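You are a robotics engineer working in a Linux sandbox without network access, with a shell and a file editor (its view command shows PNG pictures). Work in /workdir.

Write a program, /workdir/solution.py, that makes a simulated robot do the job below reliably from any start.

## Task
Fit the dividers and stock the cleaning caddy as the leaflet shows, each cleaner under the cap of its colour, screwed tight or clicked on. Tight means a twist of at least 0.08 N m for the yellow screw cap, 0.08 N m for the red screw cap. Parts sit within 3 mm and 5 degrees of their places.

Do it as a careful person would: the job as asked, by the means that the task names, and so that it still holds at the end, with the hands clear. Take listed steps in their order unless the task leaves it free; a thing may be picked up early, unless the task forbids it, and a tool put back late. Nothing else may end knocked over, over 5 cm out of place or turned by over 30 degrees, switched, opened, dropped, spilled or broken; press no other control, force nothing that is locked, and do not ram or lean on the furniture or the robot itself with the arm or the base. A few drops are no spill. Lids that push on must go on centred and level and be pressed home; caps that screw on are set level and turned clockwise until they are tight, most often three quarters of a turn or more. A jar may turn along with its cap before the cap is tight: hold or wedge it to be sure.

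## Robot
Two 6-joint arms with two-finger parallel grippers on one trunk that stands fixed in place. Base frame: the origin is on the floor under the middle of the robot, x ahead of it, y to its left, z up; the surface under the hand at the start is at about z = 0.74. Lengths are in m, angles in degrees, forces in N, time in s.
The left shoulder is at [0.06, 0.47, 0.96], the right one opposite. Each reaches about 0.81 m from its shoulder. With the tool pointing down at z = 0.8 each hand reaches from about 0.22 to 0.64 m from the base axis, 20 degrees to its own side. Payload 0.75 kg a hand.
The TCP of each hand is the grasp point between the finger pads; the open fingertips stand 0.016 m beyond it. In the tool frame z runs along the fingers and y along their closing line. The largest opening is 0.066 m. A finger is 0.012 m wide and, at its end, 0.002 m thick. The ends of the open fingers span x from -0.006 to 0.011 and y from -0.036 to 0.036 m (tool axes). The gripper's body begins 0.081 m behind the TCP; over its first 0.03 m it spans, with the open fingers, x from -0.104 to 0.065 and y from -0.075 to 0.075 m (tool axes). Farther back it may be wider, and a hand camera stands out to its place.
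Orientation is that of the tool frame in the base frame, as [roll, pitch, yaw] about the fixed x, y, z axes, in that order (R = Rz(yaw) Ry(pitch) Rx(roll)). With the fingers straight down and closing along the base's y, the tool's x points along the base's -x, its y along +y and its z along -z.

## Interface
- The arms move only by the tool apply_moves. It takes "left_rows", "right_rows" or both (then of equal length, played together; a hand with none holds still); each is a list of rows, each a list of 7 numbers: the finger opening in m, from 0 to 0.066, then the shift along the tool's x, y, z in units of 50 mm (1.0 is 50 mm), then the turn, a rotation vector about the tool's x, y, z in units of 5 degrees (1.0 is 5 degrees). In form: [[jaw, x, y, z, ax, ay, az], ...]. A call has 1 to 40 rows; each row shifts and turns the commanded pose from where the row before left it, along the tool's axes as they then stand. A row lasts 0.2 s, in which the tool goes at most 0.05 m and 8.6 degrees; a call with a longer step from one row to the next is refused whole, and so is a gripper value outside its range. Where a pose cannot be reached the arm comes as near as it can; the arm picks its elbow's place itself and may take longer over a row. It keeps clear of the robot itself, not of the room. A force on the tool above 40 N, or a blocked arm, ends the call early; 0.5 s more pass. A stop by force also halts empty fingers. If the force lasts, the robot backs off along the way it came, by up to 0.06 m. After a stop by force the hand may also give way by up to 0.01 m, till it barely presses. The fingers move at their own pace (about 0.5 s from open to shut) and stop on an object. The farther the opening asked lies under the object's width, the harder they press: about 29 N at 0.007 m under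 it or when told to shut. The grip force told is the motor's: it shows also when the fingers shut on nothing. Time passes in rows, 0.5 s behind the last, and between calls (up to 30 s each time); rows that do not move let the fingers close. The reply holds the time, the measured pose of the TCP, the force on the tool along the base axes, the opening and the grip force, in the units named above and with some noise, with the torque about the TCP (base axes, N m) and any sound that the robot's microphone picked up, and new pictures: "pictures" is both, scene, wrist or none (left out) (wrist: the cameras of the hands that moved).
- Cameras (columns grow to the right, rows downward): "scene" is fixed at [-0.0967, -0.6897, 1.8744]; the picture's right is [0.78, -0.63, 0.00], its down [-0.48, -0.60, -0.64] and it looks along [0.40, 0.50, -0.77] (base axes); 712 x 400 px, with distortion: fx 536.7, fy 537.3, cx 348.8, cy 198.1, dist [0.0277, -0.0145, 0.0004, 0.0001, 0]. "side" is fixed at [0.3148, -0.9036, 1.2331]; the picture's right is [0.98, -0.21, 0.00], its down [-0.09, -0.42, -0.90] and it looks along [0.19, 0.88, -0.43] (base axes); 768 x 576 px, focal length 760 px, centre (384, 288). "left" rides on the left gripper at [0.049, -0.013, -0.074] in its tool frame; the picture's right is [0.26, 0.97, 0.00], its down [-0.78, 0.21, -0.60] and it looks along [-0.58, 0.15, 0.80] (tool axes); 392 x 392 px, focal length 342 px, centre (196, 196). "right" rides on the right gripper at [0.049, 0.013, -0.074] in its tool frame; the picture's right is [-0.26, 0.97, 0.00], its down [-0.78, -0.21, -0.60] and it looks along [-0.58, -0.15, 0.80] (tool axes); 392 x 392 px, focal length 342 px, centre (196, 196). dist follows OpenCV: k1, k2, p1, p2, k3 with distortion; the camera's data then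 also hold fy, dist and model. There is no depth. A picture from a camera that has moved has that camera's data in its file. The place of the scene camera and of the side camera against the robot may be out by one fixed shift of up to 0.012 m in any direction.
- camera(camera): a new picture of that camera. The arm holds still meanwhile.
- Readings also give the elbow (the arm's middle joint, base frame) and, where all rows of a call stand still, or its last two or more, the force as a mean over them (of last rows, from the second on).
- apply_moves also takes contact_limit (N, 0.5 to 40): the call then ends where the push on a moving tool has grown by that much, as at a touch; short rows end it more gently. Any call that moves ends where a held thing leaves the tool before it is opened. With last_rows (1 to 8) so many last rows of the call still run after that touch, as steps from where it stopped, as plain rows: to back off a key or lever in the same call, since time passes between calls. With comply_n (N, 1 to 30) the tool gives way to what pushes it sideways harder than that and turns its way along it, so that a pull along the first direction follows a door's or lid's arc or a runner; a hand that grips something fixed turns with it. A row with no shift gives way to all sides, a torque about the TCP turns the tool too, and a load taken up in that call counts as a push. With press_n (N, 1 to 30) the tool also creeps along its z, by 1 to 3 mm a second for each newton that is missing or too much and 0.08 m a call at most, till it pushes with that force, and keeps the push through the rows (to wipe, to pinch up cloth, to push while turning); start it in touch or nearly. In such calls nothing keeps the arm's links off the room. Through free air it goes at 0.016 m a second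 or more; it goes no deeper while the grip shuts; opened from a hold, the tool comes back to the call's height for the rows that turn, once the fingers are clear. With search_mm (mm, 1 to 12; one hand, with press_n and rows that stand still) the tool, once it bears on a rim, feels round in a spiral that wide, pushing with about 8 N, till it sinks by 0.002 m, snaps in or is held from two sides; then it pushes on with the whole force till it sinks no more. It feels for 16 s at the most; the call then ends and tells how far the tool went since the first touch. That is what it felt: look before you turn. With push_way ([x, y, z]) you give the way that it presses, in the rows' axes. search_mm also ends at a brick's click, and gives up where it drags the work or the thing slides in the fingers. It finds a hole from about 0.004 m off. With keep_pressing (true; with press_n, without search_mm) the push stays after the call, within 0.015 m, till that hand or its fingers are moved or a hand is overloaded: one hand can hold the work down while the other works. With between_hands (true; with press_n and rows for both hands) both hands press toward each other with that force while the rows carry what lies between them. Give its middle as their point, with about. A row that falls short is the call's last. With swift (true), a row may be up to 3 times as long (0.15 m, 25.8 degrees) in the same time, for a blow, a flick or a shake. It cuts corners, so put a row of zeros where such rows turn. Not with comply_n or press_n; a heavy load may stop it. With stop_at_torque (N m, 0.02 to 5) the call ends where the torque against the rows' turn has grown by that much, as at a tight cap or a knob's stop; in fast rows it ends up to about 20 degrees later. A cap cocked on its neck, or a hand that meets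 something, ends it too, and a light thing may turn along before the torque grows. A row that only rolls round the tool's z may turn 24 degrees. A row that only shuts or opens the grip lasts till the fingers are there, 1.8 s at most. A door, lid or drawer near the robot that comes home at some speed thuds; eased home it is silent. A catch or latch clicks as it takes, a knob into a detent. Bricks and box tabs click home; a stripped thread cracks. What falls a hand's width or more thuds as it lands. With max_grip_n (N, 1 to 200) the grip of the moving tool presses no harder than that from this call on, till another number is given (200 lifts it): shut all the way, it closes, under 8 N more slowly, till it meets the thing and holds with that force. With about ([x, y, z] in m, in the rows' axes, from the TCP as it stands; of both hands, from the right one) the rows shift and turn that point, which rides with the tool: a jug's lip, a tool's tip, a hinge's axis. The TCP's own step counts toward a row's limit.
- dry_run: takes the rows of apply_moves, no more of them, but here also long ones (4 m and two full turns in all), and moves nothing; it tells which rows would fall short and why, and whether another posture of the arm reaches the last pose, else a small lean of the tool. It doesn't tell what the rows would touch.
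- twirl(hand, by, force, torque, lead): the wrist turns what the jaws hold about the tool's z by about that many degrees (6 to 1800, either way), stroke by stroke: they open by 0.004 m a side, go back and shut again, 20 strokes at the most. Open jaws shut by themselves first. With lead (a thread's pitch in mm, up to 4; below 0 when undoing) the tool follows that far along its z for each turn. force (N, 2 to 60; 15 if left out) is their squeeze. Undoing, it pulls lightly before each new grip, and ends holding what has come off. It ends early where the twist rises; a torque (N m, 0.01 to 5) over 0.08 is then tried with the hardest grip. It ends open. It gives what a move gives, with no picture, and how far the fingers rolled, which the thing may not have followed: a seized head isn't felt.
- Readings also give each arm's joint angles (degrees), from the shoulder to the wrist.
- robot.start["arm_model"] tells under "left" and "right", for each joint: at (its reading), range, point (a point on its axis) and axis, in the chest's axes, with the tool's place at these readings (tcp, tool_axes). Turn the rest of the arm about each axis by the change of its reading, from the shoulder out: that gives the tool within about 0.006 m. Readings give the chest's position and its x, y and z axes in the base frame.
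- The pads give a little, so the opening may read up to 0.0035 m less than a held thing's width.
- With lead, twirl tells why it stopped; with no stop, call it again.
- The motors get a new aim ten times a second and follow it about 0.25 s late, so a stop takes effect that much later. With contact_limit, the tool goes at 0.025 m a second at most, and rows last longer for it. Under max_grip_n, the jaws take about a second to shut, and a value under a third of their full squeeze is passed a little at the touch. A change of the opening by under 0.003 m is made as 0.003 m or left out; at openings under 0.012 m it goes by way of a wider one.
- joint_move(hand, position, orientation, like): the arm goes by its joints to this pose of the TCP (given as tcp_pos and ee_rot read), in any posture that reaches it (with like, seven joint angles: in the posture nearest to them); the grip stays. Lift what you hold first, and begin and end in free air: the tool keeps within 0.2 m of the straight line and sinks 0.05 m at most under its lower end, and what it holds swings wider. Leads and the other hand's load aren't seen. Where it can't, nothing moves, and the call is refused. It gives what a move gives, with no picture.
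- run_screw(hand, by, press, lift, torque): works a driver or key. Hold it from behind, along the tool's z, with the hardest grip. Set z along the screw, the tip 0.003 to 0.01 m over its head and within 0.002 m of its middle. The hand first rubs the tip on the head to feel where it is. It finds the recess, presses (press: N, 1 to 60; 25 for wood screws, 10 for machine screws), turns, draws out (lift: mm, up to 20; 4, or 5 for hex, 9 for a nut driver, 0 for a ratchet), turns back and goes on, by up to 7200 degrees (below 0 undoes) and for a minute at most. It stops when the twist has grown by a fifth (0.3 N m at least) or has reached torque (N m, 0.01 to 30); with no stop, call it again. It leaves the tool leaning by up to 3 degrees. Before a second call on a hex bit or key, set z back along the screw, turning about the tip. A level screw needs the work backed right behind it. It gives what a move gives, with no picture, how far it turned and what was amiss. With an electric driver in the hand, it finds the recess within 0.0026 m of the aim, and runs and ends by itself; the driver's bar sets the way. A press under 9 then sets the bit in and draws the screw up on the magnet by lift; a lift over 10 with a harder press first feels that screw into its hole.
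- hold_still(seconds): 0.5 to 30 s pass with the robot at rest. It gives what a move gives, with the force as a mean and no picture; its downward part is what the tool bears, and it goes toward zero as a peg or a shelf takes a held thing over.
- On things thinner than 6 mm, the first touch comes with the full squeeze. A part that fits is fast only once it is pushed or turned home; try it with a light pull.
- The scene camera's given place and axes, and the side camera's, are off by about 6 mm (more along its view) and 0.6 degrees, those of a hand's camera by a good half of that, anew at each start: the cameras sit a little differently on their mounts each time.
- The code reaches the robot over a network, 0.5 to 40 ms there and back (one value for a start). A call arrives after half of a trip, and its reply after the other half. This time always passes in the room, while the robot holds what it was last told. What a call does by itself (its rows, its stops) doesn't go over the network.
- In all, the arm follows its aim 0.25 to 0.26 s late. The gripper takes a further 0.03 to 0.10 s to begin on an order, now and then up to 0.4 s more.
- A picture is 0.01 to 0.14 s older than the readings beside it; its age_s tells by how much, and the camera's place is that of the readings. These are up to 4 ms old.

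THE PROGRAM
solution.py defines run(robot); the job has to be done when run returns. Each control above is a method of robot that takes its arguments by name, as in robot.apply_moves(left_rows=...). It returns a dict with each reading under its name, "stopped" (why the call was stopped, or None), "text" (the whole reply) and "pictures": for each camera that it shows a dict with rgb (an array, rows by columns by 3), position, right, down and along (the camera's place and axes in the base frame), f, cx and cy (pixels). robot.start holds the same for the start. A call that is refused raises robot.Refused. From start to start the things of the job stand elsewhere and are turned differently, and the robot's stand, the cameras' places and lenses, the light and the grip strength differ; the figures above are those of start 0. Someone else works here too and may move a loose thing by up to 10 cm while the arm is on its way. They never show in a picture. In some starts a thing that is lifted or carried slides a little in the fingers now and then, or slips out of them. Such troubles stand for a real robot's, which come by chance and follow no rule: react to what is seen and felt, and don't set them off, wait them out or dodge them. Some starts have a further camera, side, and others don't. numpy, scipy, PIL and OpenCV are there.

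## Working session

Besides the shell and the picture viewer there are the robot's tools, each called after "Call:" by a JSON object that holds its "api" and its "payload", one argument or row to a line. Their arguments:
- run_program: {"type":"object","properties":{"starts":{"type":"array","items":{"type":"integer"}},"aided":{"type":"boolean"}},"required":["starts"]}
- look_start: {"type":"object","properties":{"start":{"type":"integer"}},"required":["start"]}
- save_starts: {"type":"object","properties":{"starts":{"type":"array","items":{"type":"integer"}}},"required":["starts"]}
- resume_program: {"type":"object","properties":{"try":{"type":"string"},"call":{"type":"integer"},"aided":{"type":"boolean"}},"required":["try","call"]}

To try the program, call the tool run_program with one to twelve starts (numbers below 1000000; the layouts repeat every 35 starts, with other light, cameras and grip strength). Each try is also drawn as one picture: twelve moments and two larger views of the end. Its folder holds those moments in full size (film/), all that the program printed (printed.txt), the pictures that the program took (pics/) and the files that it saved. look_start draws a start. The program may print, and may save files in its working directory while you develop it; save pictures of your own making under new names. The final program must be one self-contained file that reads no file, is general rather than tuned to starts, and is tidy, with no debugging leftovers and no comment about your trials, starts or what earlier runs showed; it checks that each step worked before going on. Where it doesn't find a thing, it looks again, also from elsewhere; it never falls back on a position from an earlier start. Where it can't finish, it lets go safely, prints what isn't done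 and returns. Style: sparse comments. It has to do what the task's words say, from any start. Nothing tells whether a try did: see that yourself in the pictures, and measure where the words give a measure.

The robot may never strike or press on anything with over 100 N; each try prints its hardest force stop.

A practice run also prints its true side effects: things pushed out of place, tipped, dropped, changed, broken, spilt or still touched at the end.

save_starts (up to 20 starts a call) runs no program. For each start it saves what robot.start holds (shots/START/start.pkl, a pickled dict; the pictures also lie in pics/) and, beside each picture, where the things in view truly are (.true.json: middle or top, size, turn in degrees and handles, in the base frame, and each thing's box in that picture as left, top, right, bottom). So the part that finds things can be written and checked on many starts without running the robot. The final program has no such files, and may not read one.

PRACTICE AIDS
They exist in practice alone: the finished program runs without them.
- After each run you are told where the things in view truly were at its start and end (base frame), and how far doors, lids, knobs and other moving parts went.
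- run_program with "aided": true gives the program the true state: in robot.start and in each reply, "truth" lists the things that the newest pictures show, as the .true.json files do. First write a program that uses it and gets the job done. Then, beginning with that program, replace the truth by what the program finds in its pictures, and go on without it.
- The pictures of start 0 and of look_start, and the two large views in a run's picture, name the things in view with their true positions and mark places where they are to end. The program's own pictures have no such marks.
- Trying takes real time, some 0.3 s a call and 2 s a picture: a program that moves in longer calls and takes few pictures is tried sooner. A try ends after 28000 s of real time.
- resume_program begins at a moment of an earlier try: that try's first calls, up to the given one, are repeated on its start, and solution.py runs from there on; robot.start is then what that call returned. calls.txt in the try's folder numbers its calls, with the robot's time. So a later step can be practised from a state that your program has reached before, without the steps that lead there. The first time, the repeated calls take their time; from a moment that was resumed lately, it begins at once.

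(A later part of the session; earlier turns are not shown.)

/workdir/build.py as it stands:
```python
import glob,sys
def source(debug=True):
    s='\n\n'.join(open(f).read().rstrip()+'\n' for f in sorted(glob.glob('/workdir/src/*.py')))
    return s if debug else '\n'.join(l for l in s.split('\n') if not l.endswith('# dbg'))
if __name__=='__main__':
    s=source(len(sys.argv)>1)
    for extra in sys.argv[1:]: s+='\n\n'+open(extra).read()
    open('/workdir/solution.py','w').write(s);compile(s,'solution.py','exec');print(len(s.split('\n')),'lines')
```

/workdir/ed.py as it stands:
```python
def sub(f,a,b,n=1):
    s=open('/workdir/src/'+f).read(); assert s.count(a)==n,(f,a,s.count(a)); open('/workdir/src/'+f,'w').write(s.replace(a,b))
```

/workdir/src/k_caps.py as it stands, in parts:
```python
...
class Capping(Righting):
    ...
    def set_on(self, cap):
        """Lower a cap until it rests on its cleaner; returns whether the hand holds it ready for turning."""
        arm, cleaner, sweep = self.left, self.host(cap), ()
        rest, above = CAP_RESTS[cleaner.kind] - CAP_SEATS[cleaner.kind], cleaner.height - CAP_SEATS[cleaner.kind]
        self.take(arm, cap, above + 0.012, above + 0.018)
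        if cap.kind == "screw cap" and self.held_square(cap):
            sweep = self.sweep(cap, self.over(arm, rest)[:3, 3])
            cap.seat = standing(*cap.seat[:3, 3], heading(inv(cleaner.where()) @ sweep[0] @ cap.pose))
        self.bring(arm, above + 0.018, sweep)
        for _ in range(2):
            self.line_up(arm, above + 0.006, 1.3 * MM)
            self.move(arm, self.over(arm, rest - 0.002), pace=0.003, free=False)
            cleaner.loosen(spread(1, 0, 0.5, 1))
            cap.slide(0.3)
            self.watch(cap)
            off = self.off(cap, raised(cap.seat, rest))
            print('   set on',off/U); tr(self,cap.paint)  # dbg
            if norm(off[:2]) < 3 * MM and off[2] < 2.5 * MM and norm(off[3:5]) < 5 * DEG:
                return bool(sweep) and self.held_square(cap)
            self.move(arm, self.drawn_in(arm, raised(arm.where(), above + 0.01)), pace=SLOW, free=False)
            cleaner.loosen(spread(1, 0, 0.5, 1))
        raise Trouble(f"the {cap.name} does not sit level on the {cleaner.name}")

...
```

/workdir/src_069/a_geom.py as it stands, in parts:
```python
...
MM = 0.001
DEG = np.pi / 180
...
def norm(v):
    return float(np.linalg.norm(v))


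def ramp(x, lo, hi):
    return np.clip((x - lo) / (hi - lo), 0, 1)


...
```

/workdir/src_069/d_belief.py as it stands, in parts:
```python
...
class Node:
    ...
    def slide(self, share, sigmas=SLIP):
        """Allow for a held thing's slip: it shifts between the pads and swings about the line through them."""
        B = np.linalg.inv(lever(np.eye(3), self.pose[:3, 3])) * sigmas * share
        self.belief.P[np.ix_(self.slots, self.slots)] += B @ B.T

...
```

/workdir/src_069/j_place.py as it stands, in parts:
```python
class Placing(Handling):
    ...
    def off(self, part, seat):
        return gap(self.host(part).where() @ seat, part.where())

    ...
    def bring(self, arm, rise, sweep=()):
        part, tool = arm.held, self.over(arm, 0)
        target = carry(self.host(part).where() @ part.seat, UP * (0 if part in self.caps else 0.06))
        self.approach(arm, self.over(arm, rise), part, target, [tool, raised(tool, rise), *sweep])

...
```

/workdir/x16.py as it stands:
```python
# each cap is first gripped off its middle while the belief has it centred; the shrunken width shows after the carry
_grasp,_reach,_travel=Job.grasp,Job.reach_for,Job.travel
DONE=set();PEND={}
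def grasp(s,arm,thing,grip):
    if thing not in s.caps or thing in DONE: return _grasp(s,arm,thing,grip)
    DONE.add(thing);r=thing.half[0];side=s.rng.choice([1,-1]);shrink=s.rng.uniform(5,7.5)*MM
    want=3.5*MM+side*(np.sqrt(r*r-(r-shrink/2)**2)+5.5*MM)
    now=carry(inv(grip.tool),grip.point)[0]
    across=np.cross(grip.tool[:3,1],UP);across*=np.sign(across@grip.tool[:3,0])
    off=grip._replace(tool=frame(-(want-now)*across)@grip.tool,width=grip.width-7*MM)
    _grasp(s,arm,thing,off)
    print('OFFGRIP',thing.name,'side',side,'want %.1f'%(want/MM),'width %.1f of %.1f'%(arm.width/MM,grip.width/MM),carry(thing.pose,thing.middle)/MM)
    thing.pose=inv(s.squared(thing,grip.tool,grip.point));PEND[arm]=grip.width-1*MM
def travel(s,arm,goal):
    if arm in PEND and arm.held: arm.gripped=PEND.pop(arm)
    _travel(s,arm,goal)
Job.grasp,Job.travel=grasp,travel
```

```bash
cd /workdir && cp final_069.py solution.py; for a in "4135 green" "4136 green" "4136 red"; do set -- $a; echo == $a; grep -A75 "OFFGRIP $2" runs/072_start$1/full.txt | grep -E "OFFG|^\[.* l \[|trouble|off |set on|refit|TRUE.*(cap|lid)|sees" | sed -E "s/ sees.*($2_cap:[0-9.]+).*/ \1/" | grep -v sees | cut -c1-125 | head -$([ $2 = red ] && echo 34 || echo 12); done; grep -B8 "red bottle is not seen" runs/072_start4133/full.txt | cut -c1-220
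```

```text
== 4135 green
OFFGRIP green cap side 1 want 21.8 width 48.4 of 54.8 [ 20.63  -0.00   8.64]
[590] 805s 2  l [0.5382, 0.1572, 0.783] w0.0484 g12.2 F[0.9, -0.6, -3.1]  
[592] 814s 26  l [0.2656, 0.1004, 0.8763] w0.0484 g13.3 F[0.4, 0.0, 1.2]  
   [593] left green_cap:0.08
trouble: the green cap is not seen where it should be
      TRUE green shaker lid [0.25, 0.112, 0.867] yaw=-89.0 tilt=0 foot_top_z=[0.86, 0.875]
[596] 816s 5  l [0.2649, 0.0983, 0.9402] w0.0484 g12.8 F[0.1, -0.8, -3.1]  
[597] 817s joint_move  l [0.2655, 0.0972, 0.9408] w0.0484 g12.5 F[1.5, -2.8, -0.3]  
[602] 823s 10  l [0.2986, 0.3255, 1.0011] w0.0484 g12.5 F[3.2, -1.7, 0.7]  
[608] 833s 11  l [0.2691, 0.0974, 0.8755] w0.0484 g12.3 F[-2.3, 2.0, 1.0]  
   [609] left green_cap:0.07
   refit green cap 0.13 -> 0.97 [ 17.49  -1.54  -1.49   0.46  -0.03  -0.28]
== 4136 green
OFFGRIP green cap side 1 want 20.9 width 45.6 of 54.8 [ 22.61  -0.00  11.09]
[609] 844s 2  l [0.5365, 0.1058, 0.7845] w0.0456 g12.6 F[2.1, -2.5, -2.6]  
[611] 854s 28  l [0.264, 0.0914, 0.8786] w0.0453 g12.4 F[0.3, -0.5, 1.3]  
   [612] left green_cap:0.05
trouble: the green cap is not seen where it should be
      TRUE green shaker lid [0.247, 0.107, 0.863] yaw=-86.0 tilt=2 foot_top_z=[0.854, 0.871]
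[615] 856s 4  l [0.2664, 0.0896, 0.9399] w0.0453 g12.6 F[0.8, -0.2, -2.0]  
[616] 857s joint_move  l [0.2668, 0.0891, 0.9404] w0.0453 g12.3 F[0.1, 0.2, -0.5]  
[621] 863s 11  l [0.2981, 0.3231, 1.0034] w0.0453 g12.0 F[3.0, -0.5, -0.2]  
[627] 872s 11  l [0.264, 0.0889, 0.8774] w0.0453 g12.1 F[-1.9, 2.9, 0.3]  
   [628] left green_cap:0.09
trouble: the green cap is not seen where it should be
== 4136 red
OFFGRIP red cap side -1 want -11.9 width 29.4 of 35.0 [-11.99   0.00   6.67]
[734] 988s 2  l [0.5113, 0.2007, 0.7874] w0.0294 g33.3 F[1.7, -0.5, -2.0]  
[736] 998s 30  l [0.2623, -0.0468, 0.899] w0.0294 g33.0 F[0.3, 0.0, 2.0]  
   [737] left red_cap:0.74
   [738] right red_cap:1.00
   off [  6.53   9.68  14.74   1.33  -0.98   1.13]
[739] 1000s 3  l [0.2556, -0.0536, 0.8799] w0.0294 g32.7 F[0.0, 0.2, 1.5]  
[740] 1001s 5  l [0.2547, -0.0559, 0.8802] w0.0294 g33.6 F[0.0, -0.1, 2.1]  
[741] 1003s 5  l [0.2569, -0.0559, 0.8835] w0.0294 g32.9 F[1.1, -1.1, 1.2]  
   refit red bottle 0.27 -> 0.60 [ -4.27  -1.32  -0.62  -1.07  -1.26  -1.23]
   [742] left red_cap:0.95
   refit red bottle 0.34 -> 0.60 [  3.23   0.60   1.47  -0.18   1.03   0.59]
   [743] right red_cap:0.65
   off [  2.88   2.78  -2.39  -0.82   0.91  -1.79]
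[744] 1004s 2  l [0.2534, -0.0589, 0.8853] w0.0294 g32.9 F[-1.5, 6.8, -0.7]  
   [745] left red_cap:0.89
   [746] right red_cap:1.00
   off [ -0.06   1.76  -0.41  -0.04  -0.00   0.30]
[747] 1006s 5  l [0.2506, -0.0621, 0.8721] w0.0291 g32.7 F[-0.6, 0.1, 5.8]  
   [748] left red_cap:0.95
   set on [ -0.48  -0.30   2.18   5.04  -3.32  -0.15]
      TRUE red screw cap [0.264, -0.048, 0.862] yaw=-12.0 tilt=19 foot_top_z=[0.845, 0.879]
[751] 1008s 3  l [0.251, -0.0604, 0.8915] w0.0288 g33.3 F[-0.1, -1.2, -2.8]  
   [752] left red_cap:0.82
   off [  1.07   2.41   8.91   5.96  -3.00  -0.10]
[754] 1010s 5  l [0.2512, -0.0616, 0.8832] w0.0288 g32.6 F[3.7, -6.8, 0.1]  
   [755] left red_cap:1.00
   refit red bottle 0.29 -> 0.66 [  3.08   0.02   0.94   0.05   1.33   0.68]
   off [  0.57  -0.39  -2.87   1.14  -1.91  -0.70]
[757] 1012s 4  l [0.251, -0.0628, 0.8754] w0.0288 g32.6 F[1.3, -1.5, 4.9]  
   [758] left red_cap:1.00
   set on [ -1.80  -4.22   3.71   1.10  -3.65   1.32]
      TRUE red screw cap [0.263, -0.049, 0.862] yaw=-11.0 tilt=18 foot_top_z=[0.846, 0.879]
[761] 1014s 3  l [0.2507, -0.0622, 0.8993] w0.0285 g33.2 F[0.2, 0.3, -2.9]  
        miss [  0.69  -1.91   1.60  -0.53  -0.20  -0.46] sag [  0.00   0.67   0.75  -0.02  -0.01   0.12]
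[867] 1200s twirl {'hand': 'left', 'by': 100.0, 'force': 15, 'torque': 0.15, 'lead': 3} l [0.2698, -0.0466, 0.8592] w0.0536 g0.2 F[1.0, -1.5, 0.7] the twist at the wrist rose to the torque asked for ['fingers rolled: 21.
[868] 1201s joint_move  l [0.2699, -0.0474, 0.8593] w0.0536 g0.0 F[1.6, -5.2, -0.5]  
[869] 1202s 3  l [0.2701, -0.0479, 0.8997] w0.0536 g0.1 F[0.2, -1.0, -3.1]  
        miss [  0.35  -0.74   0.39  -0.18  -0.08  -0.11] sag [  0.00   0.68   0.71  -0.02  -0.03   0.10]
[870] 1203s 1  l [0.2702, -0.0477, 0.901] w0.066 g0.0 F[1.9, -4.3, -0.9]  
   [871] right sees red_cap:0.89 orange_cap:0.73 purple_cap:1.00 blue_cap:0.90 green_cap:1.00 caddy:0.66 orange_can:0.76 red_bottle:0.37
   [872] left sees red_cap:0.63 orange_cap:0.77 purple_cap:0.82 blue_cap:0.78 purple_sha:0.79 blue_can:0.68 red_bottle:0.32 caddy:0.38 orange_can:0.08
trouble: the red bottle is not seen where it should be
```

```bash
cd /workdir && python3 - <<'E'
from ed import sub
sub('k_caps.py','''        self.bring(arm, above + 0.018, sweep)
        for _ in range(2):
''','''        self.bring(arm, above + 0.018, sweep)
        aside = ramp(arm.gripped - arm.width, MM, 5 * MM)  # at the pads' edge it swings, and settles once let go
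        cap.slide(2 * aside)
        for _ in range(2):
''')
sub('k_caps.py','''off[2] < 2.5 * MM and norm(off[3:5]) < 5 * DEG:
                return bool''','''off[2] < 2.5 * MM and norm(off[3:5]) < (5 + 10 * aside) * DEG:
                return bool''')
E
sed -i 's/side=s.rng.choice(\[1,-1\]);shrink=s.rng.uniform(5,7.5)\*MM/side=s.rng.choice([1,-1,-1,-1]);shrink=s.rng.uniform(3.5,5.5)*MM/' x16.py
python3 build.py devrun.py x16.py x9.py
```

```text
2778 lines
```

Call:
{"api": "run_program", "payload": {
  "starts": [4137,4138,4139,4140,4141,4142],
  "aided": true
}}

```text
start 4137: the program ran to its end; ended at 1817 s after 1389 calls; force stops 0; side effects: none; picture: runs/073_start4137/film.png
truly, at the start (base frame, m): cleaning caddy middle [0.511, -0.09, 0.771], turned -89.0 degrees; long divider middle [0.668, 0.17, 0.772], turned -90.0 degrees; short divider middle [0.628, 0.17, 0.772], turned -90.0 degrees; short divider middle [0.588, 0.17, 0.772], turned -90.0 degrees; yellow bottle middle [0.492, -0.455, 0.8], turned -90.0 degrees; blue can middle [0.492, -0.295, 0.807], turned -90.0 degrees; orange can middle [0.588, -0.375, 0.807], turned -90.0 degrees; green shaker middle [0.588, -0.455, 0.792], turned -90.0 degrees; purple shaker middle [0.588, -0.295, 0.792], turned -90.0 degrees; red bottle middle [0.492, -0.375, 0.8], turned -90.0 degrees; yellow screw cap middle [0.464, 0.189, 0.753], turned 89.0 degrees; blue spray cap middle [0.526, 0.092, 0.76], turned -90.0 degrees; orange spray cap middle [0.448, 0.248, 0.76], turned -90.0 degrees; green shaker lid middle [0.526, 0.17, 0.751], turned -90.0 degrees; purple shaker lid middle [0.448, 0.092, 0.751], turned -90.0 degrees; red screw cap middle [0.526, 0.248, 0.753],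 turned -90.0 degrees
truly, at the end (base frame, m): cleaning caddy middle [0.304, 0.037, 0.771], turned -90.0 degrees; long divider middle [0.305, 0.037, 0.772], turned 90.0 degrees; short divider middle [0.305, 0.003, 0.772], turned -180.0 degrees; short divider middle [0.304, 0.071, 0.772], turned -180.0 degrees; yellow bottle middle [0.338, 0.107, 0.8], turned -90.0 degrees; blue can middle [0.338, 0.037, 0.807], turned -91.0 degrees; orange can middle [0.339, -0.031, 0.807], turned -91.0 degrees; green shaker middle [0.276, 0.106, 0.792], turned -91.0 degrees; purple shaker middle [0.27, 0.037, 0.792], turned -91.0 degrees; red bottle middle [0.27, -0.032, 0.8], turned -90.0 degrees; yellow screw cap middle [0.338, 0.107, 0.852], turned 108.0 degrees; blue spray cap middle [0.338, 0.037, 0.86], turned -89.0 degrees; orange spray cap middle [0.339, -0.031, 0.86], turned -106.0 degrees; green shaker lid middle [0.28, 0.079, 0.826], turned -54.0 degrees; purple shaker lid middle [0.27, 0.037, 0.838], turned -111.0 degrees; red screw cap middle [0.27, -0.032, 0.852], turned 85.0 degrees
=== click_on green cap False call 1182
UNDONE ['close the green shaker']
{'the long divider is not down in its place': 1, 'the fingers missed the yellow cap': 1, 'the fingers missed the orange cap': 1, 'stopped on the way: stopped in row 3 (left hand): the held th': 1, 'the green cap cannot be found': 8, 'stopped on the way: stopped in row 2 (left hand): the held th': 1, 'the fingers missed the red cap': 1}

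start 4138: the program ran to its end; ended at 1371 s after 995 calls; force stops 0; side effects: none; picture: runs/073_start4138/film.png
truly, at the start (base frame, m): cleaning caddy middle [0.505, -0.108, 0.771], turned -140.0 degrees; long divider middle [0.668, 0.17, 0.772], turned -90.0 degrees; short divider middle [0.628, 0.17, 0.772], turned -90.0 degrees; short divider middle [0.588, 0.17, 0.772], turned -90.0 degrees; yellow bottle middle [0.492, -0.455, 0.8], turned -90.0 degrees; blue can middle [0.492, -0.295, 0.807], turned -90.0 degrees; orange can middle [0.588, -0.375, 0.807], turned -90.0 degrees; green shaker middle [0.588, -0.455, 0.792], turned -90.0 degrees; purple shaker middle [0.588, -0.295, 0.792], turned -90.0 degrees; red bottle middle [0.492, -0.375, 0.8], turned -90.0 degrees; yellow screw cap middle [0.434, 0.318, 0.749], turned 131.0 degrees; blue spray cap middle [0.526, 0.092, 0.76], turned -90.0 degrees; orange spray cap middle [0.448, 0.248, 0.76], turned -90.0 degrees; green shaker lid middle [0.526, 0.17, 0.751], turned -90.0 degrees; purple shaker lid middle [0.448, 0.092, 0.751], turned -90.0 degrees; red screw cap middle [0.526, 0.248, 0.753], turned -90.0 degrees
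truly, at the end (base frame, m): cleaning caddy middle [0.296, 0.032, 0.771], turned -90.0 degrees; long divider middle [0.297, 0.032, 0.772], turned -90.0 degrees; short divider middle [0.297, -0.002, 0.772], turned -180.0 degrees; short divider middle [0.296, 0.066, 0.772], turned 0.0 degrees; yellow bottle middle [0.33, 0.102, 0.8], turned -91.0 degrees; blue can middle [0.332, 0.032, 0.807], turned -91.0 degrees; orange can middle [0.33, -0.038, 0.807], turned -87.0 degrees; green shaker middle [0.262, 0.101, 0.792], turned -88.0 degrees; purple shaker middle [0.262, 0.033, 0.792], turned -90.0 degrees; red bottle middle [0.263, -0.038, 0.8], turned -91.0 degrees; yellow screw cap middle [0.33, 0.102, 0.852], turned 74.0 degrees; blue spray cap middle [0.332, 0.032, 0.86], turned -49.0 degrees; orange spray cap middle [0.33, -0.038, 0.86], turned -75.0 degrees; green shaker lid middle [0.262, 0.101, 0.838], turned -58.0 degrees; purple shaker lid middle [0.262, 0.033, 0.838], turned -91.0 degrees; red screw cap middle [0.263, -0.038, 0.852], turned -10.0 degrees
{'the yellow bottle does not go down': 1, 'the caddy is not seen where it should be': 1, 'the fingers missed the yellow cap': 1, 'the fingers missed the blue cap': 1, 'the fingers missed the orange cap': 1, 'stopped on the way: stopped in row 2 (left hand): the held th': 1, 'the red cap does not come over its place': 1, 'the red bottle is not seen where it should be': 1}

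start 4139: the program ran to its end; ended at 2064 s after 1751 calls; force stops 2, the hardest at 46 N; side effects: none; picture: runs/073_start4139/film.png
truly, at the start (base frame, m): cleaning caddy middle [0.574, -0.128, 0.771], turned -7.0 degrees; long divider middle [0.668, 0.17, 0.772], turned -90.0 degrees; short divider middle [0.628, 0.17, 0.772], turned -90.0 degrees; short divider middle [0.588, 0.17, 0.772], turned -90.0 degrees; yellow bottle middle [0.479, -0.452, 0.8], turned -90.0 degrees; blue can middle [0.479, -0.292, 0.807], turned -90.0 degrees; orange can middle [0.575, -0.371, 0.807], turned -90.0 degrees; green shaker middle [0.575, -0.451, 0.792], turned -90.0 degrees; purple shaker middle [0.575, -0.291, 0.792], turned -90.0 degrees; red bottle middle [0.479, -0.372, 0.8], turned -90.0 degrees; yellow screw cap middle [0.448, 0.17, 0.753], turned -90.0 degrees; blue spray cap middle [0.526, 0.092, 0.76], turned -90.0 degrees; orange spray cap middle [0.448, 0.248, 0.76], turned -90.0 degrees; green shaker lid middle [0.526, 0.17, 0.751], turned -90.0 degrees; purple shaker lid middle [0.448, 0.092, 0.751], turned -90.0 degrees; red screw cap middle [0.526, 0.248, 0.753], turned -90.0 degrees
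truly, at the end (base frame, m): cleaning caddy middle [0.298, 0.033, 0.771], turned -90.0 degrees; long divider middle [0.298, 0.033, 0.772], turned -90.0 degrees; short divider middle [0.298, -0.001, 0.772], turned 180.0 degrees; short divider middle [0.298, 0.067, 0.772], turned -180.0 degrees; yellow bottle middle [0.33, 0.103, 0.8], turned -92.0 degrees; blue can middle [0.332, 0.034, 0.807], turned -101.0 degrees; orange can middle [0.333, -0.035, 0.807], turned -95.0 degrees; green shaker middle [0.263, 0.103, 0.792], turned -91.0 degrees; purple shaker middle [0.269, 0.028, 0.792], turned -95.0 degrees; red bottle middle [0.264, -0.035, 0.8], turned -90.0 degrees; yellow screw cap middle [0.33, 0.103, 0.852], turned -43.0 degrees; blue spray cap middle [0.332, 0.034, 0.86], turned -98.0 degrees; orange spray cap middle [0.333, -0.035, 0.86], turned -91.0 degrees; green shaker lid middle [0.263, 0.103, 0.838], turned -94.0 degrees; purple shaker lid middle [0.353, 0.299, 0.751], turned -20.0 degrees; red screw cap middle [0.264, -0.035, 0.852], turned -59.0 degrees
=== click_on purple cap False call 1130
UNDONE ['close the purple shaker']
{'the fingers missed the yellow cap': 1, 'the yellow cap does not sit level on the yellow bottle': 2, 'the fingers missed the green cap': 1, 'the fingers missed the purple cap': 1, 'stopped on the way: stopped in row 6 (left hand): the force o': 1, 'the purple cap has slipped': 1, 'the purple cap does not sit level on the purple shaker': 5, 'the purple cap does not come over its place': 1, 'the red cap is not where it was': 1, 'the red bottle is not in the middle of its cell': 2}

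start 4140: the program ran to its end; ended at 1196 s after 856 calls; force stops 0; side effects: none; picture: runs/073_start4140/film.png
truly, at the start (base frame, m): cleaning caddy middle [0.487, -0.075, 0.771], turned 165.0 degrees; long divider middle [0.668, 0.17, 0.772], turned -90.0 degrees; short divider middle [0.628, 0.17, 0.772], turned -90.0 degrees; short divider middle [0.588, 0.17, 0.772], turned -90.0 degrees; yellow bottle middle [0.492, -0.455, 0.8], turned -90.0 degrees; blue can middle [0.492, -0.295, 0.807], turned -90.0 degrees; orange can middle [0.588, -0.375, 0.807], turned -90.0 degrees; green shaker middle [0.588, -0.455, 0.792], turned -90.0 degrees; purple shaker middle [0.588, -0.295, 0.792], turned -90.0 degrees; red bottle middle [0.492, -0.375, 0.8], turned -90.0 degrees; yellow screw cap middle [0.445, 0.241, 0.753], turned -45.0 degrees; blue spray cap middle [0.526, 0.092, 0.76], turned -90.0 degrees; orange spray cap middle [0.413, 0.34, 0.756], turned -5.0 degrees; green shaker lid middle [0.526, 0.17, 0.751], turned -90.0 degrees; purple shaker lid middle [0.448, 0.092, 0.751], turned -90.0 degrees; red screw cap middle [0.526, 0.248, 0.753], turned -90.0 degrees
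truly, at the end (base frame, m): cleaning caddy middle [0.302, 0.032, 0.771], turned -91.0 degrees; long divider middle [0.303, 0.032, 0.772], turned -91.0 degrees; short divider middle [0.302, -0.002, 0.772], turned 179.0 degrees; short divider middle [0.303, 0.066, 0.772], turned 179.0 degrees; yellow bottle middle [0.336, 0.101, 0.8], turned -91.0 degrees; blue can middle [0.336, 0.033, 0.807], turned -92.0 degrees; orange can middle [0.335, -0.036, 0.807], turned -89.0 degrees; green shaker middle [0.268, 0.103, 0.792], turned -90.0 degrees; purple shaker middle [0.267, 0.034, 0.792], turned -89.0 degrees; red bottle middle [0.266, -0.036, 0.8], turned -90.0 degrees; yellow screw cap middle [0.336, 0.101, 0.852], turned -37.0 degrees; blue spray cap middle [0.336, 0.033, 0.86], turned -92.0 degrees; orange spray cap middle [0.335, -0.036, 0.86], turned -30.0 degrees; green shaker lid middle [0.268, 0.103, 0.838], turned -68.0 degrees; purple shaker lid middle [0.267, 0.034, 0.838], turned -133.0 degrees; red screw cap middle [0.266, -0.036, 0.852], turned 43.0 degrees
{'the short divider 1 is not down in its place': 1, 'the fingers missed the green cap': 1, 'stopped on the way: stopped in row 11 (left hand): the held t': 1, 'the fingers missed the red cap': 1}

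start 4141: the program ran to its end; ended at 2179 s after 1652 calls; force stops 0; side effects: none; picture: runs/073_start4141/film.png
truly, at the start (base frame, m): cleaning caddy middle [0.55, -0.137, 0.771], turned -14.0 degrees; long divider middle [0.718, 0.17, 0.772], turned -90.0 degrees; short divider middle [0.678, 0.17, 0.772], turned -90.0 degrees; short divider middle [0.638, 0.17, 0.772], turned -90.0 degrees; yellow bottle middle [0.542, -0.455, 0.8], turned -90.0 degrees; blue can middle [0.542, -0.295, 0.807], turned -90.0 degrees; orange can middle [0.638, -0.375, 0.807], turned -90.0 degrees; green shaker middle [0.638, -0.455, 0.792], turned -90.0 degrees; purple shaker middle [0.638, -0.295, 0.792], turned -90.0 degrees; red bottle middle [0.542, -0.375, 0.8], turned -90.0 degrees; yellow screw cap middle [0.498, 0.17, 0.753], turned -90.0 degrees; blue spray cap middle [0.576, 0.092, 0.76], turned -90.0 degrees; orange spray cap middle [0.508, 0.341, 0.756], turned -108.0 degrees; green shaker lid middle [0.576, 0.17, 0.751], turned -90.0 degrees; purple shaker lid middle [0.498, 0.092, 0.751], turned -90.0 degrees; red screw cap middle [0.576, 0.248, 0.753], turned -90.0 degrees
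truly, at the end (base frame, m): cleaning caddy middle [0.306, 0.033, 0.771], turned -90.0 degrees; long divider middle [0.307, 0.033, 0.772], turned -90.0 degrees; short divider middle [0.306, -0.001, 0.772], turned 180.0 degrees; short divider middle [0.306, 0.067, 0.772], turned 180.0 degrees; yellow bottle middle [0.34, 0.102, 0.8], turned 90.0 degrees; blue can middle [0.341, 0.033, 0.807], turned -93.0 degrees; orange can middle [0.341, -0.036, 0.807], turned -90.0 degrees; green shaker middle [0.275, 0.103, 0.792], turned -90.0 degrees; purple shaker middle [0.274, 0.032, 0.792], turned -87.0 degrees; red bottle middle [0.272, -0.037, 0.8], turned -90.0 degrees; yellow screw cap middle [0.34, 0.102, 0.852], turned -56.0 degrees; blue spray cap middle [0.341, 0.033, 0.86], turned -85.0 degrees; orange spray cap middle [0.341, -0.036, 0.86], turned -128.0 degrees; green shaker lid middle [0.182, 0.566, 0.767], turned 90.0 degrees; purple shaker lid middle [0.274, 0.032, 0.838], turned -85.0 degrees; red screw cap middle [0.272, -0.037, 0.852], turned 135.0 degrees
=== click_on green cap False call 1458
UNDONE ['close the green shaker']
{'stopped on the way: stopped in row 5 (right hand): the held t': 1, 'the long divider does not go down': 1, 'the short divider 1 does not go down': 1, 'the yellow bottle has slipped': 1, 'the caddy is not seen where it should be': 2, 'stopped on the way: stopped in row 8 (right hand): the held t': 1, 'the yellow bottle is not in the middle of its cell': 1, 'stopped on the way: stopped in row 29 (left hand): the held t': 1, 'the green cap cannot be found': 8, 'the fingers missed the red cap': 1}

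start 4142: the program ran to its end; ended at 2011 s after 1515 calls; force stops 0; side effects: none; picture: runs/073_start4142/film.png
truly, at the start (base frame, m): cleaning caddy middle [0.482, -0.072, 0.771], turned 162.0 degrees; long divider middle [0.668, 0.17, 0.772], turned -90.0 degrees; short divider middle [0.628, 0.17, 0.772], turned -90.0 degrees; short divider middle [0.588, 0.17, 0.772], turned -90.0 degrees; yellow bottle middle [0.492, -0.455, 0.8], turned -90.0 degrees; blue can middle [0.492, -0.295, 0.807], turned -90.0 degrees; orange can middle [0.588, -0.375, 0.807], turned -90.0 degrees; green shaker middle [0.588, -0.455, 0.792], turned -90.0 degrees; purple shaker middle [0.588, -0.295, 0.792], turned -90.0 degrees; red bottle middle [0.492, -0.375, 0.8], turned -90.0 degrees; yellow screw cap middle [0.448, 0.17, 0.753], turned -90.0 degrees; blue spray cap middle [0.526, 0.092, 0.76], turned -90.0 degrees; orange spray cap middle [0.448, 0.248, 0.76], turned -90.0 degrees; green shaker lid middle [0.526, 0.17, 0.751], turned -90.0 degrees; purple shaker lid middle [0.448, 0.092, 0.751], turned -90.0 degrees; red screw cap middle [0.526, 0.248, 0.753], turned -90.0 degrees
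truly, at the end (base frame, m): cleaning caddy middle [0.295, 0.051, 0.771], turned -88.0 degrees; long divider middle [0.296, 0.051, 0.772], turned -88.0 degrees; short divider middle [0.296, 0.017, 0.772], turned -178.0 degrees; short divider middle [0.294, 0.086, 0.772], turned -178.0 degrees; yellow bottle middle [0.327, 0.122, 0.8], turned -89.0 degrees; blue can middle [0.33, 0.051, 0.807], turned -89.0 degrees; orange can middle [0.33, -0.016, 0.807], turned -90.0 degrees; green shaker middle [0.26, 0.125, 0.792], turned -92.0 degrees; purple shaker middle [0.262, 0.051, 0.792], turned -97.0 degrees; red bottle middle [0.264, -0.019, 0.8], turned -90.0 degrees; yellow screw cap middle [0.327, 0.122, 0.852], turned -16.0 degrees; blue spray cap middle [0.33, 0.051, 0.86], turned -101.0 degrees; orange spray cap middle [0.33, -0.016, 0.86], turned -93.0 degrees; green shaker lid middle [0.284, 0.079, 0.827], turned -15.0 degrees; purple shaker lid middle [0.262, 0.051, 0.838], turned -64.0 degrees; red screw cap middle [0.264, -0.019, 0.852], turned 5.0 degrees
=== click_on green cap False call 1297
UNDONE ['close the green shaker']
{'the short divider 1 does not go down': 2, 'the yellow cap does not come over its place': 1, 'stopped on the way: stopped in row 4 (left hand): the held th': 1, 'stopped on the way: stopped in row 3 (left hand): the held th': 2, 'the green cap cannot be found': 8, 'the fingers do not come down around the purple shaker': 1}
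```

```bash
cd /workdir && cp final_069.py solution.py
ls runs/0[3-6]*/full.txt | wc -l; grep -c "=== click_on\|=== screw_on" runs/0[3-6]*/full.txt | awk -F: '{s+=$2} END{print s" caps"}'; grep -H "refit .* cap " runs/0[3-6]*/full.txt runs/0[23]*/printed.txt | sed 's#runs/##; s#/[a-z]*.txt##' | cut -c1-120 | awk '{print}' | head -50; for s in 4137 4138 4139 4140 4141 4142; do grep -E "OFFGRIP|left the tool|has slipped" runs/073_start$s/full.txt | sed -n '/OFFGRIP/,$p' | grep -v "^trouble: stopped" | sed -E 's/^\[([0-9]+)\].*l (\[[^]]*\]).*stopped in (row [0-9]+).*/      POP \1 \2 \3/' | cut -c1-90; done
```

```text
87
178 caps
040_start4001:   refit yellow cap 0.00 -> 0.81 [  8.86  19.96  11.47  -0.28  -0.23  -0.24]
040_start4001:   refit red cap 0.00 -> 0.89 [  7.28  23.07  12.56  -0.12   0.19  -0.26]
040_start4001:   refit green cap 0.00 -> 0.86 [  6.00  20.04  10.62  -0.05  -0.39   0.53]
040_start4001:   refit purple cap 0.04 -> 0.72 [  7.60  14.85   8.64   0.01   0.23  -0.55]
040_start4001:   refit blue cap 0.06 -> 0.97 [  7.81  15.21   8.17   0.10   0.75  -1.09]
043_start4005:   refit red cap 0.06 -> 0.86 [ -7.53 -18.29 -13.36  -0.27  -0.17   0.47]
043_start4005:   refit green cap 0.04 -> 0.77 [ -5.28 -14.59 -11.21   0.07   0.69  -0.97]
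043_start4005:   refit purple cap 0.03 -> 0.87 [ -6.74  -9.47  -8.30  -0.03   0.50  -0.78]
043_start4005:   refit blue cap 0.17 -> 0.80 [ -3.34 -10.34  -7.92  -0.13   0.46  -0.14]
043_start4007:   refit red cap 0.08 -> 0.95 [ -0.93  -6.94  -4.84  -0.31  -0.97   0.74]
043_start4007:   refit green cap 0.49 -> 0.83 [ -0.58  -3.11  -2.45  -0.07  -0.27   0.37]
043_start4007:   refit orange cap 0.08 -> 0.84 [  7.13  10.10   5.37   0.16  -0.18   0.64]
044_start4005:   refit red cap 0.03 -> 0.86 [ -6.93 -19.55 -14.39  -0.35  -0.56   0.75]
044_start4005:   refit green cap 0.04 -> 0.73 [ -5.19 -14.91 -11.68   0.09   0.53  -0.68]
044_start4005:   refit blue cap 0.21 -> 0.78 [ -3.87 -11.01  -8.62  -0.13   0.44  -0.07]
044_start4005:   refit purple cap 0.09 -> 0.87 [-12.74 -10.79  -6.52  -0.09  -0.15   0.27]
044_start4011:   refit green cap 0.05 -> 0.78 [ -7.53 -20.36 -11.15   0.13   0.65  -1.27]
044_start4011:   refit purple cap 0.04 -> 0.76 [ -9.92 -14.57  -8.79   0.02   0.04  -0.25]
044_start4011:   refit orange cap 0.04 -> 0.98 [-15.70 -20.20 -11.58  -0.20   0.17  -0.21]
044_start4011:   refit blue cap 0.03 -> 0.97 [ -9.36 -14.60  -7.92   0.07   0.68  -0.64]
046_start4014:   refit red cap 0.03 -> 0.94 [ -2.88 -13.38  -9.76  -0.29  -0.22   0.13]
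046_start4014:   refit green cap 0.06 -> 0.83 [ -2.23 -11.11  -8.63  -0.01  -0.08   0.14]
046_start4014:   refit orange cap 0.11 -> 1.00 [  3.31  13.47   7.08   0.02   0.42  -0.18]
046_start4014:   refit orange cap 0.16 -> 0.84 [ 22.09  52.58  25.14  -0.02  -0.74   1.24]
046_start4015:   refit purple cap 0.02 -> 0.87 [-12.07 -27.27 -21.72  -0.01   0.71  -1.15]
046_start4015:   refit green cap 0.06 -> 0.97 [ 11.42  12.17   7.07  -0.12  -0.73   1.24]
046_start4015:   refit orange cap 0.03 -> 0.94 [  5.10  19.01  10.56  -0.30   1.09  -1.39]
046_start4015:   refit yellow cap 0.06 -> 0.84 [  3.74  15.29   8.84  -0.49   0.03  -0.23]
046_start4015:   refit red cap 0.07 -> 0.96 [  2.16  15.89   8.63  -0.15   0.55  -0.60]
046_start4015:   refit green cap 0.03 -> 0.97 [  1.38  13.07   7.05  -0.06  -0.43   0.50]
046_start4016:   refit orange cap 0.54 -> 1.00 [ -0.00   2.72  -1.32   0.28   0.15  -0.35]
047_start4017:   refit orange cap 0.05 -> 0.96 [ 14.73  16.89  10.11  -0.49  -0.23  -0.16]
047_start4017:   refit red cap 0.00 -> 0.96 [  9.25  21.36  11.42  -0.19   0.69  -1.54]
047_start4017:   refit green cap 0.03 -> 0.86 [  7.87  16.36   8.73  -0.04  -0.15   0.12]
047_start4020:   refit purple cap 0.41 -> 1.00 [  2.37   1.34   2.77   1.72  -1.47  -2.13]
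047_start4031:   refit orange cap 0.33 -> 0.97 [ -0.22  -4.83   2.35  -0.18  -0.22   0.11]
047_start4036:   refit yellow cap 0.03 -> 0.74 [  5.35  14.67   8.21  -0.21   1.02  -2.06]
047_start4036:   refit red cap 0.07 -> 0.92 [  3.83  16.63   8.91  -0.04   0.71  -1.50]
047_start4036:   refit purple cap 0.04 -> 0.66 [  8.34  10.35   5.80   0.06  -0.92   1.61]
047_start4036:   refit blue cap 0.11 -> 0.95 [  4.73  10.77   5.78   0.07  -0.07   0.21]
047_start4040:   refit red cap 0.03 -> 0.86 [ -9.25 -17.78 -13.12  -0.25   0.19   0.14]
047_start4040:   refit green cap 0.05 -> 0.78 [ -7.10 -13.45 -10.64   0.07   0.43  -0.69]
047_start4040:   refit orange cap 0.08 -> 0.97 [  9.16  11.13   6.22  -0.18  -0.08  -0.11]
047_start4045:   refit red cap 0.06 -> 0.94 [ -4.23 -14.95 -10.68  -0.39   0.80  -1.64]
047_start4045:   refit green cap 0.04 -> 0.82 [ -1.69 -12.04  -9.25   0.04   0.13  -0.14]
054_start4071:   refit green cap 0.03 -> 0.90 [  4.52  14.44   7.73  -0.14  -0.77   1.28]
054_start4071:   refit blue cap 0.10 -> 0.95 [  6.80  12.13   6.50   0.02   0.08   0.25]
061_start4106:   refit yellow cap 0.00 -> 1.00 [  0.16  23.77  13.54  -0.55  -0.16   0.18]
061_start4106:   refit red cap 0.00 -> 0.97 [  4.34  25.82  14.51  -0.25   0.43  -0.75]
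061_start4106:   refit green cap 0.03 -> 0.88 [  8.02  24.78  13.45  -0.05  -0.42   0.80]
OFFGRIP blue cap side -1 want -11.3 width 44.6 of 49.8 [-12.23  -0.00   9.31]
      POP 484 [0.4256, 0.2533, 0.7709] row 1
OFFGRIP green cap side -1 want -11.8 width 48.0 of 54.8 [-13.57   0.00   9.00]
      POP 572 [0.2536, 0.1147, 0.8645] row 3
OFFGRIP purple cap side 1 want 20.3 width 45.4 of 54.8 [ 20.24  -0.00   7.80]
      POP 1196 [0.4563, 0.0756, 0.772] row 2
OFFGRIP green cap side 1 want 20.9 width 47.2 of 54.8 [ 19.53   0.00   8.11]
      POP 660 [0.5333, 0.1539, 0.7778] row 2
OFFGRIP purple cap side -1 want -12.7 width 51.2 of 54.8 [-10.60  -0.00  10.06]
OFFGRIP red cap side -1 want -10.4 width 31.8 of 35.0 [ -7.94  -0.00  10.98]
OFFGRIP blue cap side -1 want -12.3 width 46.4 of 49.8 [ -9.38   0.00  10.84]
OFFGRIP orange cap side -1 want -12.2 width 47.5 of 49.8 [ -8.08   0.00  11.01]
trouble: the purple cap has slipped
OFFGRIP yellow cap side -1 want -11.1 width 32.8 of 35.0 [ -9.48   0.00   8.49]
OFFGRIP blue cap side -1 want -12.8 width 42.7 of 49.8 [-16.05  -0.00   6.52]
OFFGRIP orange cap side -1 want -11.7 width 41.4 of 49.8 [-12.66  -0.00  10.18]
      POP 597 [0.5022, 0.173, 0.7599] row 1
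OFFGRIP purple cap side 1 want 19.6 width 50.2 of 54.8 [ 18.71   0.00   7.43]
      POP 654 [0.4297, 0.0629, 0.9476] row 11
OFFGRIP yellow cap side -1 want -10.8 width 30.2 of 35.0 [-11.65   0.00   8.95]
OFFGRIP blue cap side 1 want 19.4 width 48.7 of 49.8 [ 22.37  -0.00   8.29]
OFFGRIP orange cap side -1 want -13.2 width 45.2 of 49.8 [-11.80  -0.00  12.39]
OFFGRIP green cap side 1 want 20.2 width 48.7 of 54.8 [ 20.28  -0.00   7.31]
      POP 848 [0.2997, 0.1113, 0.9229] row 29
OFFGRIP purple cap side -1 want -11.6 width 52.2 of 54.8 [ -8.42   0.00   7.60]
OFFGRIP yellow cap side -1 want -10.2 width 32.0 of 35.0 [-10.69  -0.00   7.14]
      POP 430 [0.3133, 0.1231, 0.8664] row 4
OFFGRIP blue cap side 1 want 19.0 width 40.1 of 49.8 [ 20.36   0.00  11.52]
      POP 534 [0.5314, 0.0832, 0.8061] row 3
OFFGRIP orange cap side -1 want -12.7 width 43.5 of 49.8 [-15.93  -0.00  10.34]
OFFGRIP green cap side -1 want -13.6 width 47.9 of 54.8 [-17.43  -0.00   7.98]
      POP 687 [0.2454, 0.1284, 0.8653] row 3
OFFGRIP purple cap side -1 want -12.0 width 51.7 of 54.8 [-10.12  -0.00  10.19]
OFFGRIP red cap side -1 want -10.6 width 32.3 of 35.0 [ -9.69  -0.00   8.03]
```

```bash
cd /workdir && python3 build.py && python3 lint.py; awk 'length>120' solution.py; wc solution.py; diff <(cat final_069.py) solution.py | head -150
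```

```text
2634 lines
undefined refusal 1095
undefined trouble 2573
  2633  16534 135208 solution.py
252c252,253
<         self.colour, img = raw @ OPPONENT.T, raw * (gains + glare[..., None] * (1 - gains))
---
>         self.colour = raw @ OPPONENT.T
>         img = raw * np.maximum(gains + glare[..., None] * (1 - gains), ramp(raw, 200, 252))  # clipped stays clipped
262c263,266
<         self.paint["teal"] = np.maximum(self.paint["teal"], sheen)
---
>         red, green, blue = cv2.split(raw)
>         bleached = 0.48 * ramp(red, 240, 250) * ramp(green, 195, 215) * ramp(green - blue, 18, 40)
>         for name, pale in (("teal", sheen), ("orange", bleached), ("yellow", bleached * ramp(green, 235, 250))):
>             self.paint[name] = np.maximum(self.paint[name], pale)
626c630,633
<         return self.held is not None and self.width < max(self.gripped - 4.5 * MM, 0.8 * MM)
---
>         """Whether the fingers have closed past their load; a cap that has only slid aside is still held."""
>         if self.held is None:
>             return False
>         return self.width < (self.gripped / 2 if "cap" in self.held.kind else max(self.gripped - 4.5 * MM, 0.8 * MM))
869c876
<         mask = pic.paint[thing.paint] > 0.5
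---
>         mask = pic.paint[thing.paint] > (0.3 if thing in self.caps else 0.5)
2191a2199,2200
>         aside = ramp(arm.gripped - arm.width, MM, 5 * MM)  # at the pads' edge it swings, and settles once let go
>         cap.slide(2 * aside)
2199c2208
<             if norm(off[:2]) < 3 * MM and off[2] < 2.5 * MM and norm(off[3:5]) < 5 * DEG:
---
>             if norm(off[:2]) < 3 * MM and off[2] < 2.5 * MM and norm(off[3:5]) < (5 + 10 * aside) * DEG:
```

```bash
cd /workdir && timeout 550 python3 dry.py 0 27 2>&1 | tail -20; cp solution.py final_074.py; rm -rf src_074; cp -r src src_074
```

```text
0 [] rows 2515 shots 166 30s []
     label right [  0.14   0.07   1.00] 0.37
27 [] rows 2482 shots 161 30s []
     label right [  0.14   0.07   1.00] 0.37
```

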